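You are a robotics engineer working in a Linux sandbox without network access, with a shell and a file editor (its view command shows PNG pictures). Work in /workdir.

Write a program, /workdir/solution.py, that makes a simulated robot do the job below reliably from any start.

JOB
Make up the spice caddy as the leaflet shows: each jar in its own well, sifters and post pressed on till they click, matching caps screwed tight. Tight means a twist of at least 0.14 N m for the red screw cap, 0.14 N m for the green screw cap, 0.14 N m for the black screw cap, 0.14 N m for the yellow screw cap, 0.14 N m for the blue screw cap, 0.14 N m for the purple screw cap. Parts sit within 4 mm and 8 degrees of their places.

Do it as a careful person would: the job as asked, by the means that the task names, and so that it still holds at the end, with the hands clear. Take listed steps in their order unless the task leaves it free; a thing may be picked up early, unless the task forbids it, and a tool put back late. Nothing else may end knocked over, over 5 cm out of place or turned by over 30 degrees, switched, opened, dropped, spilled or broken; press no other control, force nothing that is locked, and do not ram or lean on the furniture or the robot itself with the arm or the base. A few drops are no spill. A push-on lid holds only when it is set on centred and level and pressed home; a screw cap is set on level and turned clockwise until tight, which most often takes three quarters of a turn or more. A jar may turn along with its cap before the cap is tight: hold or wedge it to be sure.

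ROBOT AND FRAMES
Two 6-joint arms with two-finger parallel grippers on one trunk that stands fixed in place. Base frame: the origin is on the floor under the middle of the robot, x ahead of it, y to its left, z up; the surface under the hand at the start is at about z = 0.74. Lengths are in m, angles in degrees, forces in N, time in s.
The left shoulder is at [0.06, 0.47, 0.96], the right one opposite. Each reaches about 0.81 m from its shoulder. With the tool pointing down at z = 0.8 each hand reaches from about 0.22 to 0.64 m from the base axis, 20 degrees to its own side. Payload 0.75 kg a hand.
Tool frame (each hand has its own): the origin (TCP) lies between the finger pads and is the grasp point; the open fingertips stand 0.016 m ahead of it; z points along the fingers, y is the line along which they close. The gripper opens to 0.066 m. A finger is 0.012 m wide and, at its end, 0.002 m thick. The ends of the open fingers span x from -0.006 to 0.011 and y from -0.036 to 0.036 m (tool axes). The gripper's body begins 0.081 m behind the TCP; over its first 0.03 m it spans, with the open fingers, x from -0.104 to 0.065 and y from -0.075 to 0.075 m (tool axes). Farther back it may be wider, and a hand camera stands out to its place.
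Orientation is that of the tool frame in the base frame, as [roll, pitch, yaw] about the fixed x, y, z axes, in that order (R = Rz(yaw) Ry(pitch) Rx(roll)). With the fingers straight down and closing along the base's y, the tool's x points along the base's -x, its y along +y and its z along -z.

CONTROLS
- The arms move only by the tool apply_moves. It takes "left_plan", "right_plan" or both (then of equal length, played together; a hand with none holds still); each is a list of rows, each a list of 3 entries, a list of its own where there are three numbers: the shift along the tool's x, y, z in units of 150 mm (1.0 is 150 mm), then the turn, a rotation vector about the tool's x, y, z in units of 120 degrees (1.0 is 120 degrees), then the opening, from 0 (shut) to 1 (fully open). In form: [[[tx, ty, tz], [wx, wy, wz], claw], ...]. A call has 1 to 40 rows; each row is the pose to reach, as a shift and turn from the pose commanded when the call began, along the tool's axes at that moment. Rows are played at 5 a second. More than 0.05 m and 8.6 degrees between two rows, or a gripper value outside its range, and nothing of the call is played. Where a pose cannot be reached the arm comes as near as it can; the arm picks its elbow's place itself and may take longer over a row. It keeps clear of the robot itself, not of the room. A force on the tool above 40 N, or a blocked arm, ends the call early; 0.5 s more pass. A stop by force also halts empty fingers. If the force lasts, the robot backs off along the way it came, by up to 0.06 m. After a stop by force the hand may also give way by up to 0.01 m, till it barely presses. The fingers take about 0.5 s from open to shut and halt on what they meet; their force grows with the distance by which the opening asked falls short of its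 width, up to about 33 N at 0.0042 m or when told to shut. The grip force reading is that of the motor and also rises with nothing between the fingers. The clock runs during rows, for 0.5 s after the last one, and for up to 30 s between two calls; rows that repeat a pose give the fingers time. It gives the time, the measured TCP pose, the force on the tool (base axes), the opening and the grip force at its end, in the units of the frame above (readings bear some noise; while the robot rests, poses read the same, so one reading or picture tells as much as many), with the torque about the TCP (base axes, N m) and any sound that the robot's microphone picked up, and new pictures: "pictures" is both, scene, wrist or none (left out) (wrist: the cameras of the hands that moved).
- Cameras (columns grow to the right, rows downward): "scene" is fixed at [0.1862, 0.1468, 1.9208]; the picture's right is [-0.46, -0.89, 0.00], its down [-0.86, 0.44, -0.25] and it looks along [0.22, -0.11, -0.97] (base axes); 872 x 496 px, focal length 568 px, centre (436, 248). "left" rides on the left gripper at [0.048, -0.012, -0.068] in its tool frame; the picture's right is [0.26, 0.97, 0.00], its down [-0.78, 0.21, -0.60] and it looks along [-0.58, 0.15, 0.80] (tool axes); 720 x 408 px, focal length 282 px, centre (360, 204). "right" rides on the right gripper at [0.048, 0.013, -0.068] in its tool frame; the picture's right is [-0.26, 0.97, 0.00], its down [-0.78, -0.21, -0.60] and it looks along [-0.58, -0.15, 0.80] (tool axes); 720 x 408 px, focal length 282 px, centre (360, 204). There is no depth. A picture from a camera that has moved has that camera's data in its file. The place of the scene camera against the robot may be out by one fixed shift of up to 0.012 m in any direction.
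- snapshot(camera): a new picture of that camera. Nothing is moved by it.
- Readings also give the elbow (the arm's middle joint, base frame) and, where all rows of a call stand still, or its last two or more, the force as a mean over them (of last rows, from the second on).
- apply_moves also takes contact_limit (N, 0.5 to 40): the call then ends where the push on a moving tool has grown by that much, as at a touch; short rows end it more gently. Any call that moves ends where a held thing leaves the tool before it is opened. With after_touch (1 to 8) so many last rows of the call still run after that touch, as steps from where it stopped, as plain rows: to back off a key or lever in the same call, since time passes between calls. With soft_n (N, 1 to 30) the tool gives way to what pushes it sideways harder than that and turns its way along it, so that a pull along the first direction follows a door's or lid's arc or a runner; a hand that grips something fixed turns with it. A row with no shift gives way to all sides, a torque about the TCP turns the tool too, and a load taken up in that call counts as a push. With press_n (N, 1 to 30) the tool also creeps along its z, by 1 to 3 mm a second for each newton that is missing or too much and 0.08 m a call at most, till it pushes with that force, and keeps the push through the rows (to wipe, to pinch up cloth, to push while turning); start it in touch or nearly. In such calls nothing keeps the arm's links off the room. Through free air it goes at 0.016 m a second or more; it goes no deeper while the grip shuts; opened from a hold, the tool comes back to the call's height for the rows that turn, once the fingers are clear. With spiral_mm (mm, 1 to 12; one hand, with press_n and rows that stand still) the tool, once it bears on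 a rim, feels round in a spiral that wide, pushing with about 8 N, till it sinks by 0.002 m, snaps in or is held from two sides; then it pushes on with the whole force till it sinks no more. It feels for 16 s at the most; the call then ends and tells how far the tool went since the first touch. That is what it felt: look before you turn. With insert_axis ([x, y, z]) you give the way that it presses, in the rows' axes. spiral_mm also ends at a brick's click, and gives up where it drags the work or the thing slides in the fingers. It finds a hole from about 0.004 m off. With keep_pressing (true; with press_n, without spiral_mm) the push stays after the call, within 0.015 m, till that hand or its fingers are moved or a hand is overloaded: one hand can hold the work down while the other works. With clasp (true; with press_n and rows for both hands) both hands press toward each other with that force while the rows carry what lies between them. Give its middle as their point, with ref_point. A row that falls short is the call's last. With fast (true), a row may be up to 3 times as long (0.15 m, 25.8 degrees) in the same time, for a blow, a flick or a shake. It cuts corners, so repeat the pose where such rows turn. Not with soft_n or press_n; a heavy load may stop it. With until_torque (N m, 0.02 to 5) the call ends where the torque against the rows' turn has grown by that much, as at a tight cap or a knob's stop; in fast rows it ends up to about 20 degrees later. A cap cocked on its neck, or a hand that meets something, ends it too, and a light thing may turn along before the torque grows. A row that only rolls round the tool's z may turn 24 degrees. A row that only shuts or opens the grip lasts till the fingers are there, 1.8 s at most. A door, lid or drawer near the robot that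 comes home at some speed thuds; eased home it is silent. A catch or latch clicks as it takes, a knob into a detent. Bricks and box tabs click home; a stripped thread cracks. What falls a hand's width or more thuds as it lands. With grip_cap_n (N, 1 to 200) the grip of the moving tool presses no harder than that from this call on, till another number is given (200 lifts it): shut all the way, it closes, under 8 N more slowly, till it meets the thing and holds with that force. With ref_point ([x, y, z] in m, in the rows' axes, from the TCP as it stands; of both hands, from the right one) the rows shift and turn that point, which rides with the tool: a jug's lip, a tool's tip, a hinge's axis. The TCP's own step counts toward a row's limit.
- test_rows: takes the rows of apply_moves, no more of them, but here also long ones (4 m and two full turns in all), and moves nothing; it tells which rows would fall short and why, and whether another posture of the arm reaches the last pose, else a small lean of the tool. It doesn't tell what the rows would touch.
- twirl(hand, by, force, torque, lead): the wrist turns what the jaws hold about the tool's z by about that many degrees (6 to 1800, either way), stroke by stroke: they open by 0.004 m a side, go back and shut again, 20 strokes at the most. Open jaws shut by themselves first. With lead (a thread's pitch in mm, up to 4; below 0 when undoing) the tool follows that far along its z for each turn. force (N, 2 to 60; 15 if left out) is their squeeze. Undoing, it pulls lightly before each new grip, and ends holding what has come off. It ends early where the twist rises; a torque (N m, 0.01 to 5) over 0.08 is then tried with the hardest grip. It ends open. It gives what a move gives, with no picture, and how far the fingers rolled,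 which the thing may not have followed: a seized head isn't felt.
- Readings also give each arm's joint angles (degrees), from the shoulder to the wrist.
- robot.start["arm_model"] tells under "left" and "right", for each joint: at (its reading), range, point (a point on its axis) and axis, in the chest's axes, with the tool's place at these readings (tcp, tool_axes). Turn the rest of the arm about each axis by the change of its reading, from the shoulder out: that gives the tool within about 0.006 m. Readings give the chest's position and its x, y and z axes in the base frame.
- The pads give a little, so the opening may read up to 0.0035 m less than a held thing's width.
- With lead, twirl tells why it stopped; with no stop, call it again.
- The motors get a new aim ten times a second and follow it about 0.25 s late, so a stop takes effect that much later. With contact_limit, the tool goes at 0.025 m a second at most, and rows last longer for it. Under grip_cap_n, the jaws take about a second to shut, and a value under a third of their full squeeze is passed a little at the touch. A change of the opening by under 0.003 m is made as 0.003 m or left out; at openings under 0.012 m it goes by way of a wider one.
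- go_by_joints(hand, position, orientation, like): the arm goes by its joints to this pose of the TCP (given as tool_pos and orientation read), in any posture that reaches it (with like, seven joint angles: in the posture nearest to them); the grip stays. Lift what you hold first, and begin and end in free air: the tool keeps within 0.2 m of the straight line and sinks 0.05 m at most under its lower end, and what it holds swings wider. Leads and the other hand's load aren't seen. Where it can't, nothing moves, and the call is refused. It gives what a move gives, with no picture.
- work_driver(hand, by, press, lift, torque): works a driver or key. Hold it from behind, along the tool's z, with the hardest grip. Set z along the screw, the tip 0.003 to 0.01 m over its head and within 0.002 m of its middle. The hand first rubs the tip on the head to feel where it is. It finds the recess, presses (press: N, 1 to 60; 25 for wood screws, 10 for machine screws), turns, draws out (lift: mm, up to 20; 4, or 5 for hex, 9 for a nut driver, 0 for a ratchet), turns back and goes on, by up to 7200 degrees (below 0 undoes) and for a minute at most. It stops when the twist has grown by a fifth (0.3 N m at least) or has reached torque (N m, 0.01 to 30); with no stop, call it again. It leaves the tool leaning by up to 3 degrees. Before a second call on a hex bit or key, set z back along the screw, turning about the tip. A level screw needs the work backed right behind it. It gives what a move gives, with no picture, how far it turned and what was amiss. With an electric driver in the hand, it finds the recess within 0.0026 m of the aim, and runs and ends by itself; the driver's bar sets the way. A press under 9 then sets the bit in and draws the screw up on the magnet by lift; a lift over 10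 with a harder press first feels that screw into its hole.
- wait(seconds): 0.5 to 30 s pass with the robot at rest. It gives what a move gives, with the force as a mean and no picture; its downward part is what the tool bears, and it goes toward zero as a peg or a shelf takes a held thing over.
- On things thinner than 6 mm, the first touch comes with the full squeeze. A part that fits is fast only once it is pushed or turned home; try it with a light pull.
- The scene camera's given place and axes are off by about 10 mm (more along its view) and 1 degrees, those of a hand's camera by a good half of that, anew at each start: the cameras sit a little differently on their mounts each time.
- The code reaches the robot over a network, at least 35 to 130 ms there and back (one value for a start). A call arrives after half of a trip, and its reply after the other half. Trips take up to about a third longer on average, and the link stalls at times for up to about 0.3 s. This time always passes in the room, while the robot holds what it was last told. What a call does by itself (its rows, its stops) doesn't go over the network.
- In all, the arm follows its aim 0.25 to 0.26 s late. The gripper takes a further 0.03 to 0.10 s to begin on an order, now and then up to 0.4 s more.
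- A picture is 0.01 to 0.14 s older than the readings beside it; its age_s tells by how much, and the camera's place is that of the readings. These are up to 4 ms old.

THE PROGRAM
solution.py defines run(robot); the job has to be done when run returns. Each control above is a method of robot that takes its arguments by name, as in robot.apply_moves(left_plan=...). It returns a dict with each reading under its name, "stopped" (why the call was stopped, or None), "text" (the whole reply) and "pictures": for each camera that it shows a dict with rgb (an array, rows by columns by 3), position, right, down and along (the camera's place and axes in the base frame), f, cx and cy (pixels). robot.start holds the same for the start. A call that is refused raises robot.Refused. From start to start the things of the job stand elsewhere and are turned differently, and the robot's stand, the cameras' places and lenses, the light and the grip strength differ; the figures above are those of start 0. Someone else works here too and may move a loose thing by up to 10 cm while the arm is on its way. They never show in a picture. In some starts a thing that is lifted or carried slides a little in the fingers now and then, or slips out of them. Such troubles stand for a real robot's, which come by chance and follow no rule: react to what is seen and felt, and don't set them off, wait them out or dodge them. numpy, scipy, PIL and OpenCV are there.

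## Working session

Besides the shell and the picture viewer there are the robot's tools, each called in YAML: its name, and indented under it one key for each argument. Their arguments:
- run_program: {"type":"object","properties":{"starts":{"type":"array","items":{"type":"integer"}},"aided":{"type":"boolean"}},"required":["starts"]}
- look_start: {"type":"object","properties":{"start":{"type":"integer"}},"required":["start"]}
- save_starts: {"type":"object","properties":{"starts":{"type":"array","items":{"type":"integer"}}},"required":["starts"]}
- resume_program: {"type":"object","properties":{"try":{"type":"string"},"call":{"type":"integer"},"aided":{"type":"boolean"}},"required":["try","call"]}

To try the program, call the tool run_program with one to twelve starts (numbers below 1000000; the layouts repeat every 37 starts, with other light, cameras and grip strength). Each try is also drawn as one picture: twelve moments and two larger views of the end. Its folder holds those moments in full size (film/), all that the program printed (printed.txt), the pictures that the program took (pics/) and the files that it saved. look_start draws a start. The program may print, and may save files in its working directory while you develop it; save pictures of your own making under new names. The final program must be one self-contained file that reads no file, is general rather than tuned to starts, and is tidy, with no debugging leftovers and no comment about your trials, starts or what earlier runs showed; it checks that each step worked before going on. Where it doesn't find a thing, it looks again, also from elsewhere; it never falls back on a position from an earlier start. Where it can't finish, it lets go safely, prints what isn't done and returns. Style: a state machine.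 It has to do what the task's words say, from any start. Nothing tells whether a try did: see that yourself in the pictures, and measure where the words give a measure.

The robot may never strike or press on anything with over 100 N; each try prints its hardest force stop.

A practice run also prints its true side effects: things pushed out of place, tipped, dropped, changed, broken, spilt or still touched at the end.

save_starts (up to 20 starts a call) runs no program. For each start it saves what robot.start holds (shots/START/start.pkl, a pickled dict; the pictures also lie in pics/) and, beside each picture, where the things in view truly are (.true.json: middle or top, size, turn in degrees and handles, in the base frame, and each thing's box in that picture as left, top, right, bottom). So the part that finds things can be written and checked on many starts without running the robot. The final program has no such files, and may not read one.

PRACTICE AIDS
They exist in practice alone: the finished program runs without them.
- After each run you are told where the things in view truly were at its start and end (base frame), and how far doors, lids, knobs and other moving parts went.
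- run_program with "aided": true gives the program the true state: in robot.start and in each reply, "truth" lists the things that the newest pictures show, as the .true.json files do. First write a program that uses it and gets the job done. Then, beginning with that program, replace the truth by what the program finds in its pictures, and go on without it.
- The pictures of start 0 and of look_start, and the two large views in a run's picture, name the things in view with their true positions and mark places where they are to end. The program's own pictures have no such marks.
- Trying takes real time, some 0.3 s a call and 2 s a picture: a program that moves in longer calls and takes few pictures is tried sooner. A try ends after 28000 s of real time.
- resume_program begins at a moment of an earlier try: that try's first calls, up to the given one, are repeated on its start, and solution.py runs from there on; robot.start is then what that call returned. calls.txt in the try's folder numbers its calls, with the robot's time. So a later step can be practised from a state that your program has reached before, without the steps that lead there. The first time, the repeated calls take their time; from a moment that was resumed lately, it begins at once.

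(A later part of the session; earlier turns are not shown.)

```bash
cd /workdir; ls; ls src dev runs; wc -l src/*
```

```text
dev
pics
runs
shots
solution.py
src
start0
v
dev:
M1.pkl
V5.pkl
W5.pkl
__pycache__
arm0.py
boot.py
cal0.py
cal_6.pkl
collect.py
exp.py
g1.py
g2.py
g3.py
g4.py
g5.py
j1.py
j2.py
j3.py
j4.py
kin0.py
mont.py
o1.py
plot.py
show.py
tex.pkl
views.pkl
vs.pkl
w1.py
w2.py
w3.py
w4.py
words.pkl

runs:
003_start0
004_start17
004_start19
004_start6
005_start0
005_start37
005_start74
006_start6
007_start6
008_start1
008_start6
009_start6
010_start6
011_start6
012_start6
013_start6
014_start6
015_start38
015_start39
015_start44
015_start45
015_start46
015_start48
015_start50
015_start54
015_start57
015_start60

src:
a_head.py
b_print.py
c_fit.py
  152 src/a_head.py
  175 src/b_print.py
  281 src/c_fit.py
  608 total
```

```bash
cd /workdir; cat src/a_head.py src/b_print.py
```

```text
"""Makes up the spice caddy: six jars, six sifters, six caps and the post, in the leaflet's order.

The hand cameras find every part by its print or outline and calibrate the arms on the way.
The left hand does all the fitting, straight from above; the caddy is slid within its reach
first, and parts that it cannot take as they lie are stood up or passed over the table.
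"""
import itertools
from functools import lru_cache

import cv2
import numpy as np
from numpy.linalg import inv, norm

cv2.setNumThreads(1)
rad, deg = np.radians, np.degrees

TABLE = 0.74
PAD = 0.01
SPICES = ("ONION", "SALT", "MUSTARD", "PEPPER", "THYME", "PAPRIKA")
WELLS = {spice: np.array([0.08 - 0.08 * (i % 3), 0.046 if i < 3 else -0.046, 0.0])
         for i, spice in enumerate(SPICES)}
CADDY_HALF = np.array([0.125, 0.095])
CADDY_TOP, WELL_FLOOR, PIN_TOP = 0.038, 0.010, 0.058
JAR_HALF, JAR_BODY, JAR_TOP = 0.0218, 0.083, 0.104
SIFTER_RADIUS, SIFTER_TOP = 0.019, 0.012
CAP_RADIUS, CAP_TOP = 0.0228, 0.026
POST_PROFILE = ((0, .015), (.024, .015), (.034, .009), (.11, .008), (.124, .016), (.138, .016),
                (.144, .012), (.146, .006))
POST_TOP = POST_PROFILE[-1][0]
UP = np.array([0.0, 0.0, 1.0])


# ---------------------------------------------------------------- geometry

def turn(axis, angle):
    """Rotation matrices about a coordinate axis (0, 1 or 2), for one angle or an array."""
    i, j = (axis + 1) % 3, (axis + 2) % 3
    out = np.zeros(np.shape(angle) + (3, 3))
    out[..., axis, axis] = 1
    out[..., i, i] = out[..., j, j] = np.cos(angle)
    out[..., j, i] = np.sin(angle)
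    out[..., i, j] = -out[..., j, i]
    return out


def frame(rotation=np.eye(3), origin=(0, 0, 0)):
    shape = np.broadcast_shapes(np.shape(rotation)[:-2], np.shape(origin)[:-1])
    out = np.zeros(shape + (4, 4))
    out[..., :3, :3], out[..., :3, 3], out[..., 3, 3] = rotation, origin, 1
    return out


def shift(x=0.0, y=0.0, z=0.0):
    return frame(origin=(x, y, z))


def carry(pose, points):
    """Points given in a frame (or in each of several), in the frame's parent."""
    points = np.asarray(points, float)
    if points.ndim == 1:
        return pose[..., :3, :3] @ points + pose[..., :3, 3]
    return points @ np.swapaxes(pose[..., :3, :3], -1, -2) + pose[..., None, :3, 3]


def unit(v):
    return v / (norm(v, axis=-1, keepdims=True) + 1e-12)


def from_rotvec(v):
    return cv2.Rodrigues(np.array(v, float))[0]


def to_rotvec(rotation):
    skew = (rotation - rotation.T)[[2, 0, 1], [1, 2, 0]] / 2
    return unit(skew) * np.arctan2(norm(skew), (np.trace(rotation) - 1) / 2)


def from_twist(v):
    return frame(from_rotvec(v[:3]), v[3:6])


def to_twist(pose):
    return np.r_[to_rotvec(pose[:3, :3]), pose[:3, 3]]


def swing(a, b):
    """The least rotation that takes the direction a to the direction b."""
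    axis = np.cross(a, b)
    return from_rotvec(unit(axis) * np.arctan2(norm(axis), np.dot(a, b)))


def tilt_of(pose):
    return deg(np.arccos(np.clip(pose[..., 2, 2], -1, 1)))


def yaw_of(pose):
    return np.arctan2(pose[..., 1, 0], pose[..., 0, 0])


def levelled(pose):
    """The pose turned so that its most nearly vertical axis is vertical."""
    k = np.argmax(abs(pose[2, :3]))
    return frame(swing(pose[:3, k], UP * np.sign(pose[2, k])) @ pose[:3, :3], pose[:3, 3])


def grid(*axes):
    return np.stack(np.meshgrid(*axes, indexing="ij"), -1).reshape(-1, len(axes))


# ---------------------------------------------------------------- kinematics

SHOULDERS = {"left": np.array([0.06, 0.47, 0.96]), "right": np.array([0.06, -0.47, 0.96])}
UPPER_ARM, FOREARM, HAND = np.array([0.05955, 0.0, 0.3]), 0.3, 0.199744
FLANGE = np.array([[0.0, 0, 1], [0, 1, 0], [-1, 0, 0]])
JOINT_LOW, JOINT_HIGH = rad([-170, -95, 26, -165, 14, -166]), rad([170, 65, 168, 165, 119, 166])


def pointing(yaw, lean=0.0, roll=0.0):
    """The tool pointing down, leant outward along the heading yaw and rolled about its z."""
    return turn(2, yaw) @ turn(1, np.pi - lean) @ turn(2, roll)


def elbow_of(side, q):
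    return SHOULDERS[side] + turn(2, q[..., 0]) @ turn(1, q[..., 1]) @ UPPER_ARM


def forward(side, q):
    fore = turn(2, q[..., 0]) @ turn(1, q[..., 1] + q[..., 2] - np.pi / 2)
    tool = fore @ turn(0, q[..., 3]) @ turn(1, q[..., 4]) @ turn(0, q[..., 5]) @ FLANGE
    return frame(tool, elbow_of(side, q) + fore[..., 0] * FOREARM + tool[..., 2] * HAND)


def inverse(side, pose):
    """Joint angles for tool poses; out of reach the arm comes out straight, past its limits."""
    wrist = pose[..., :3, 3] - pose[..., :3, 2] * HAND - SHOULDERS[side]
    span, upper = norm(wrist, axis=-1), norm(UPPER_ARM)
    waist, rise = np.arctan2(wrist[..., 1], wrist[..., 0]), np.arcsin(wrist[..., 2] / span)
    near = np.arccos(np.clip((upper ** 2 + span ** 2 - FOREARM ** 2) / (2 * upper * span), -1, 1))
    far = np.arccos(np.clip((FOREARM ** 2 + span ** 2 - upper ** 2) / (2 * FOREARM * span), -1, 1))
    lift = np.pi / 2 - rise - near - np.arctan2(UPPER_ARM[0], UPPER_ARM[2])
    rest = turn(1, rise - far) @ turn(2, -waist) @ pose[..., :3, :3] @ FLANGE.T
    return np.stack([waist, lift, far - rise + np.pi / 2 - lift,
                     np.arctan2(rest[..., 1, 0], -rest[..., 2, 0]),
                     np.arccos(np.clip(rest[..., 0, 0], -1, 1)),
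                     np.arctan2(rest[..., 0, 1], rest[..., 0, 2])], -1)


def joint_room(q):
    """How far the joints are from the nearest limit."""
    return np.minimum(q - JOINT_LOW, JOINT_HIGH - q).min(-1)


# ---------------------------------------------------------------- prints

# Bold sans capitals: the advance and the pen's strokes, in hundredths of the type size.
LETTERS = {
    "A": (72.2, "8,-4 35,72 37,72 64,-4|19,23 53,23"),
    "D": (72.2, "14,-4 14,72|14,63 36,63 48,60 57,51 61,35 57,19 48,9 37,5 14,5"),
    "E": (66.7, "14,-4 14,72|14,64 56,64|14,35 53,35|14,5 58,5"),
    "H": (72.2, "14,-4 14,72|58,-4 58,72|14,35 58,35"),
    "I": (27.8, "14,-4 14,72"),
    "K": (72.2, "14,-4 14,72|16,25 64,72|34,36 66,-4"),
    "L": (61.1, "14,-4 14,72|14,5 53,5"),
    "M": (83.3, "13,-4 13,72 18,72 42,2 65,72 70,72 70,-4"),
    "N": (72.2, "13,-4 13,72 59,-4 59,72"),
    "O": (77.8, "39,64 53,61 63,50 66,35 63,19 53,8 39,5 25,8 15,19 12,35 15,50 25,61 39,64"),
    "P": (66.7, "14,-4 14,72|14,63 39,63 50,60 56,52 56,42 50,33 39,30 14,30"),
    "R": (72.2, "14,-4 14,72|14,63 43,63 54,60 59,52 59,44 53,35 42,32 14,32|43,30 64,-4"),
    "S": (66.7, "54,53 48,61 34,64 20,62 12,53 15,44 25,38 44,33 53,27 56,18 49,8 34,4 19,7 10,16"),
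    "T": (61.1, "30.5,-4 30.5,64|6,64 55,64"),
    "U": (72.2, "13,72 13,26 16,14 25,7 36,5 47,7 56,14 59,26 59,72"),
    "Y": (66.7, "7,72 33,31 60,72|33,31 33,-4"),
}
KERNED, KERNING, LETTER_HEIGHT = ("PA", "TA", "LT"), 7.4, 68.8
DOTS, DOT_RING, DOT_RADIUS = "DOTS", 0.0095, 0.0022


@lru_cache(None)
def artwork(name):
    """A word in 200 px type, or the sifter's holes at 10 px a mm, light for light, centred."""
    if name == DOTS:
        art = np.full((281, 281), 255, np.uint8)
        spots = [(0, 0)] + list(turn(2, np.arange(8) * np.pi / 4)[:, :2, 0] * DOT_RING * 1e4)
        for x, y in spots:
            cv2.circle(art, (round(140 + x), round(140 + y)), round(DOT_RADIUS * 1e4), 0, -1)
        return art
    strokes, pen = [], 0.0
    for i, letter in enumerate(name):
        advance, path = LETTERS[letter]
        strokes += [np.array([p.split(",") for p in stroke.split()], float) + (pen, 0)
                    for stroke in path.split("|")]
        pen += advance - KERNING * (name[i:i + 2] in KERNED)
    half = np.array([round(pen) + 40, 130])
    art = np.zeros(2 * half[::-1] + 1, np.uint8)
    lines = [np.int32(np.round((s - (pen / 2, LETTER_HEIGHT / 2)) * (2, -2) + half)) for s in strokes]
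    cv2.polylines(art, lines, False, 255, 26)
    art[abs(np.arange(len(art)) - half[1]) > LETTER_HEIGHT] = 0
    return 255 - art if name == "MUSTARD" else art


@lru_cache(None)
def stencil(name):
    """The artwork at a tenth of its size, and the half extent of the part worth comparing."""
    art = cv2.GaussianBlur(np.float32(artwork(name)), (0, 0), 4)
    rows, columns = (np.array(art.shape) // 2) % 10
    small = np.ascontiguousarray(art[rows::10, columns::10])
    return small, np.array([12, 12] if name == DOTS else [small.shape[1] // 2 - 2, 9])


def slide(x, y):
    return np.array([[1.0, 0, x], [0, 1, y], [0, 0, 1]])


def mapped(homography, points):
    out = np.asarray(points, float) @ homography[:, :2].T + homography[:, 2]
    return out[..., :2] / out[..., 2:]


def cut_out(image, homography, half):
    """The part of the image that the homography puts within half of a plane's origin."""
    size = tuple(int(2 * h + 1) for h in half)
    return cv2.warpPerspective(image, homography @ slide(-half[0], -half[1]), size,
                               flags=cv2.INTER_LINEAR | cv2.WARP_INVERSE_MAP)


def as_seen(name, homography, blur):
    """The stencil, blurred as the camera blurs it under this view."""
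    sheet, half = stencil(name)
    ends = mapped(homography, [(0, 0), (1, 0), (0, 1)])
    taps = grid(np.arange(-7, 8), np.arange(-7, 8))[:, ::-1] @ (ends[1:] - ends[0])
    kernel = np.exp(-(taps ** 2).sum(1) / (2 * blur ** 2)).reshape(15, 15)
    return middle_of(cv2.filter2D(sheet, -1, kernel / kernel.sum()), half)


def middle_of(image, half):
    row, column = np.array(image.shape[:2]) // 2
    return image[row - half[1]:row + half[1] + 1, column - half[0]:column + half[0] + 1]


def standardised(rows):
    rows = np.float32(rows).reshape(len(rows), -1)
    return unit(rows - rows.mean(1, keepdims=True))


def peak_of(scores):
    """The best score and its place (x, y), to a fraction of a cell."""
    _, best, _, (x, y) = cv2.minMaxLoc(scores)
    if not (0 < x < scores.shape[1] - 1 and 0 < y < scores.shape[0] - 1):
        return 0.0, np.array([x, y], float)
    before, after = scores[[y, y - 1], [x - 1, x]], scores[[y, y + 1], [x + 1, x]]
    return best, (x, y) + 0.5 * (before - after) / (before + after - 2 * best - 1e-9)


STRIP = (24, 6)


@lru_cache(None)
def word_bank():
    """Every word as it may look in a strip cut along a blob: slanted, stretched, upside down."""
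    strips, keys = [], []
    for name, flip, slant, length, offset in itertools.product(
            SPICES, (1, -1), np.linspace(-1.2, 1.2, 9), (39, 41.5, 44), (-0.8, 0, 0.8)):
        sheet, half = stencil(name)
        to_sheet = np.array([[flip * 2 * (half[0] - 2.5) / length, flip * slant * 2, 0],
                             [0, flip * 2, 0], [0, 0, 1]]) @ slide(offset, 0)
        soft = cv2.GaussianBlur(np.pad(sheet, 30, "edge"), (0, 0), half[0] / 28, sigmaY=1.8)
        strips.append(cut_out(soft, slide(*np.array(soft.shape[::-1]) // 2) @ to_sheet, STRIP))
        keys.append((name, inv(to_sheet)))
    return standardised(strips), keys


def long_blobs(grey):
    """Maps from a strip to each light or dark blob that is shaped like a word."""
    blobs, finder = [], cv2.MSER_create(2, 20, 1200, 0.6)
    for blur, step in ((0.9, 1), (1.7, 1), (3.0, 2), (5.0, 3)):
        soft = cv2.GaussianBlur(grey, (0, 0), blur)[::step, ::step]
        for pixels in finder.detectRegions(np.uint8(255 * np.sqrt(soft / soft.max())))[0]:
            middle, axes, spread = cv2.PCACompute2(np.float32(pixels) * step, None)
            length, height = np.sqrt(12 * np.maximum(spread.ravel(), 0))
            if length > 14 and 2.3 * height < length < 16 * height:
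                (x, y), (c, s) = middle[0], axes[0]
                blobs.append(np.array([[c, -s, x], [s, c, y], [0, 0, 1]])
                             @ np.diag([length / 42, height / 7.5, 1]))
    return blobs


def read_words(grey, blur):
    """The spice names in a picture: (score, name, map from the stencil to the picture)."""
    blobs, (bank, keys), words = long_blobs(grey), word_bank(), []
    if not blobs:
        return words
    scores = standardised([cut_out(grey, blob, STRIP) for blob in blobs]) @ bank.T
    scores = scores.reshape(len(blobs), len(SPICES), -1)
    tried = []
    for flat in np.argsort(-scores.max(2), axis=None):
        i, j = divmod(flat, len(SPICES))
        if scores[i, j].max() < 0.68 or len(tried) > 150:
            break
        near = [k for k, spot in tried if abs(spot - blobs[i][:2, 2]).max() < 5]
        if near.count(j) >= 2 or len(near) >= 5:
            continue
        tried.append((j, blobs[i][:2, 2]))
        name, to_strip = keys[j * scores.shape[2] + scores[i, j].argmax()]
        words.append(aligned_word(grey, blur, name, blobs[i] @ to_strip))
    kept = []
    for word in sorted(words, key=lambda w: -w[0]):
        if word[0] > 0.62 and all(norm(word[2][:2, 2] - k[2][:2, 2]) > 8 for k in kept):
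            kept.append(word)
    return kept


def aligned_word(grey, blur, name, homography):
    """Aligns a word with the picture; the score is for the letters, not for the bar they form."""
    half = stencil(name)[1]
    try:
        _, warp = cv2.findTransformECC(
            as_seen(name, homography, blur), cut_out(grey, homography, half + 8),
            np.float32(slide(8, 8)[:2]), cv2.MOTION_AFFINE, (3, 15, 1e-3), None, 1)
    except cv2.error:
        return 0.0, name, homography
    homography = homography @ slide(*(-half - 8)) @ np.vstack([warp, (0, 0, 1)]) @ slide(*half)
    pair = np.float32([as_seen(name, homography, blur), cut_out(grey, homography, half)])
    whole, letters = standardised(pair), pair[:, :, 5:-5]
    letters = standardised(letters - letters.mean(2, keepdims=True))
    return float(min(whole[0] @ whole[1], letters[0] @ letters[1])), name, homography
```

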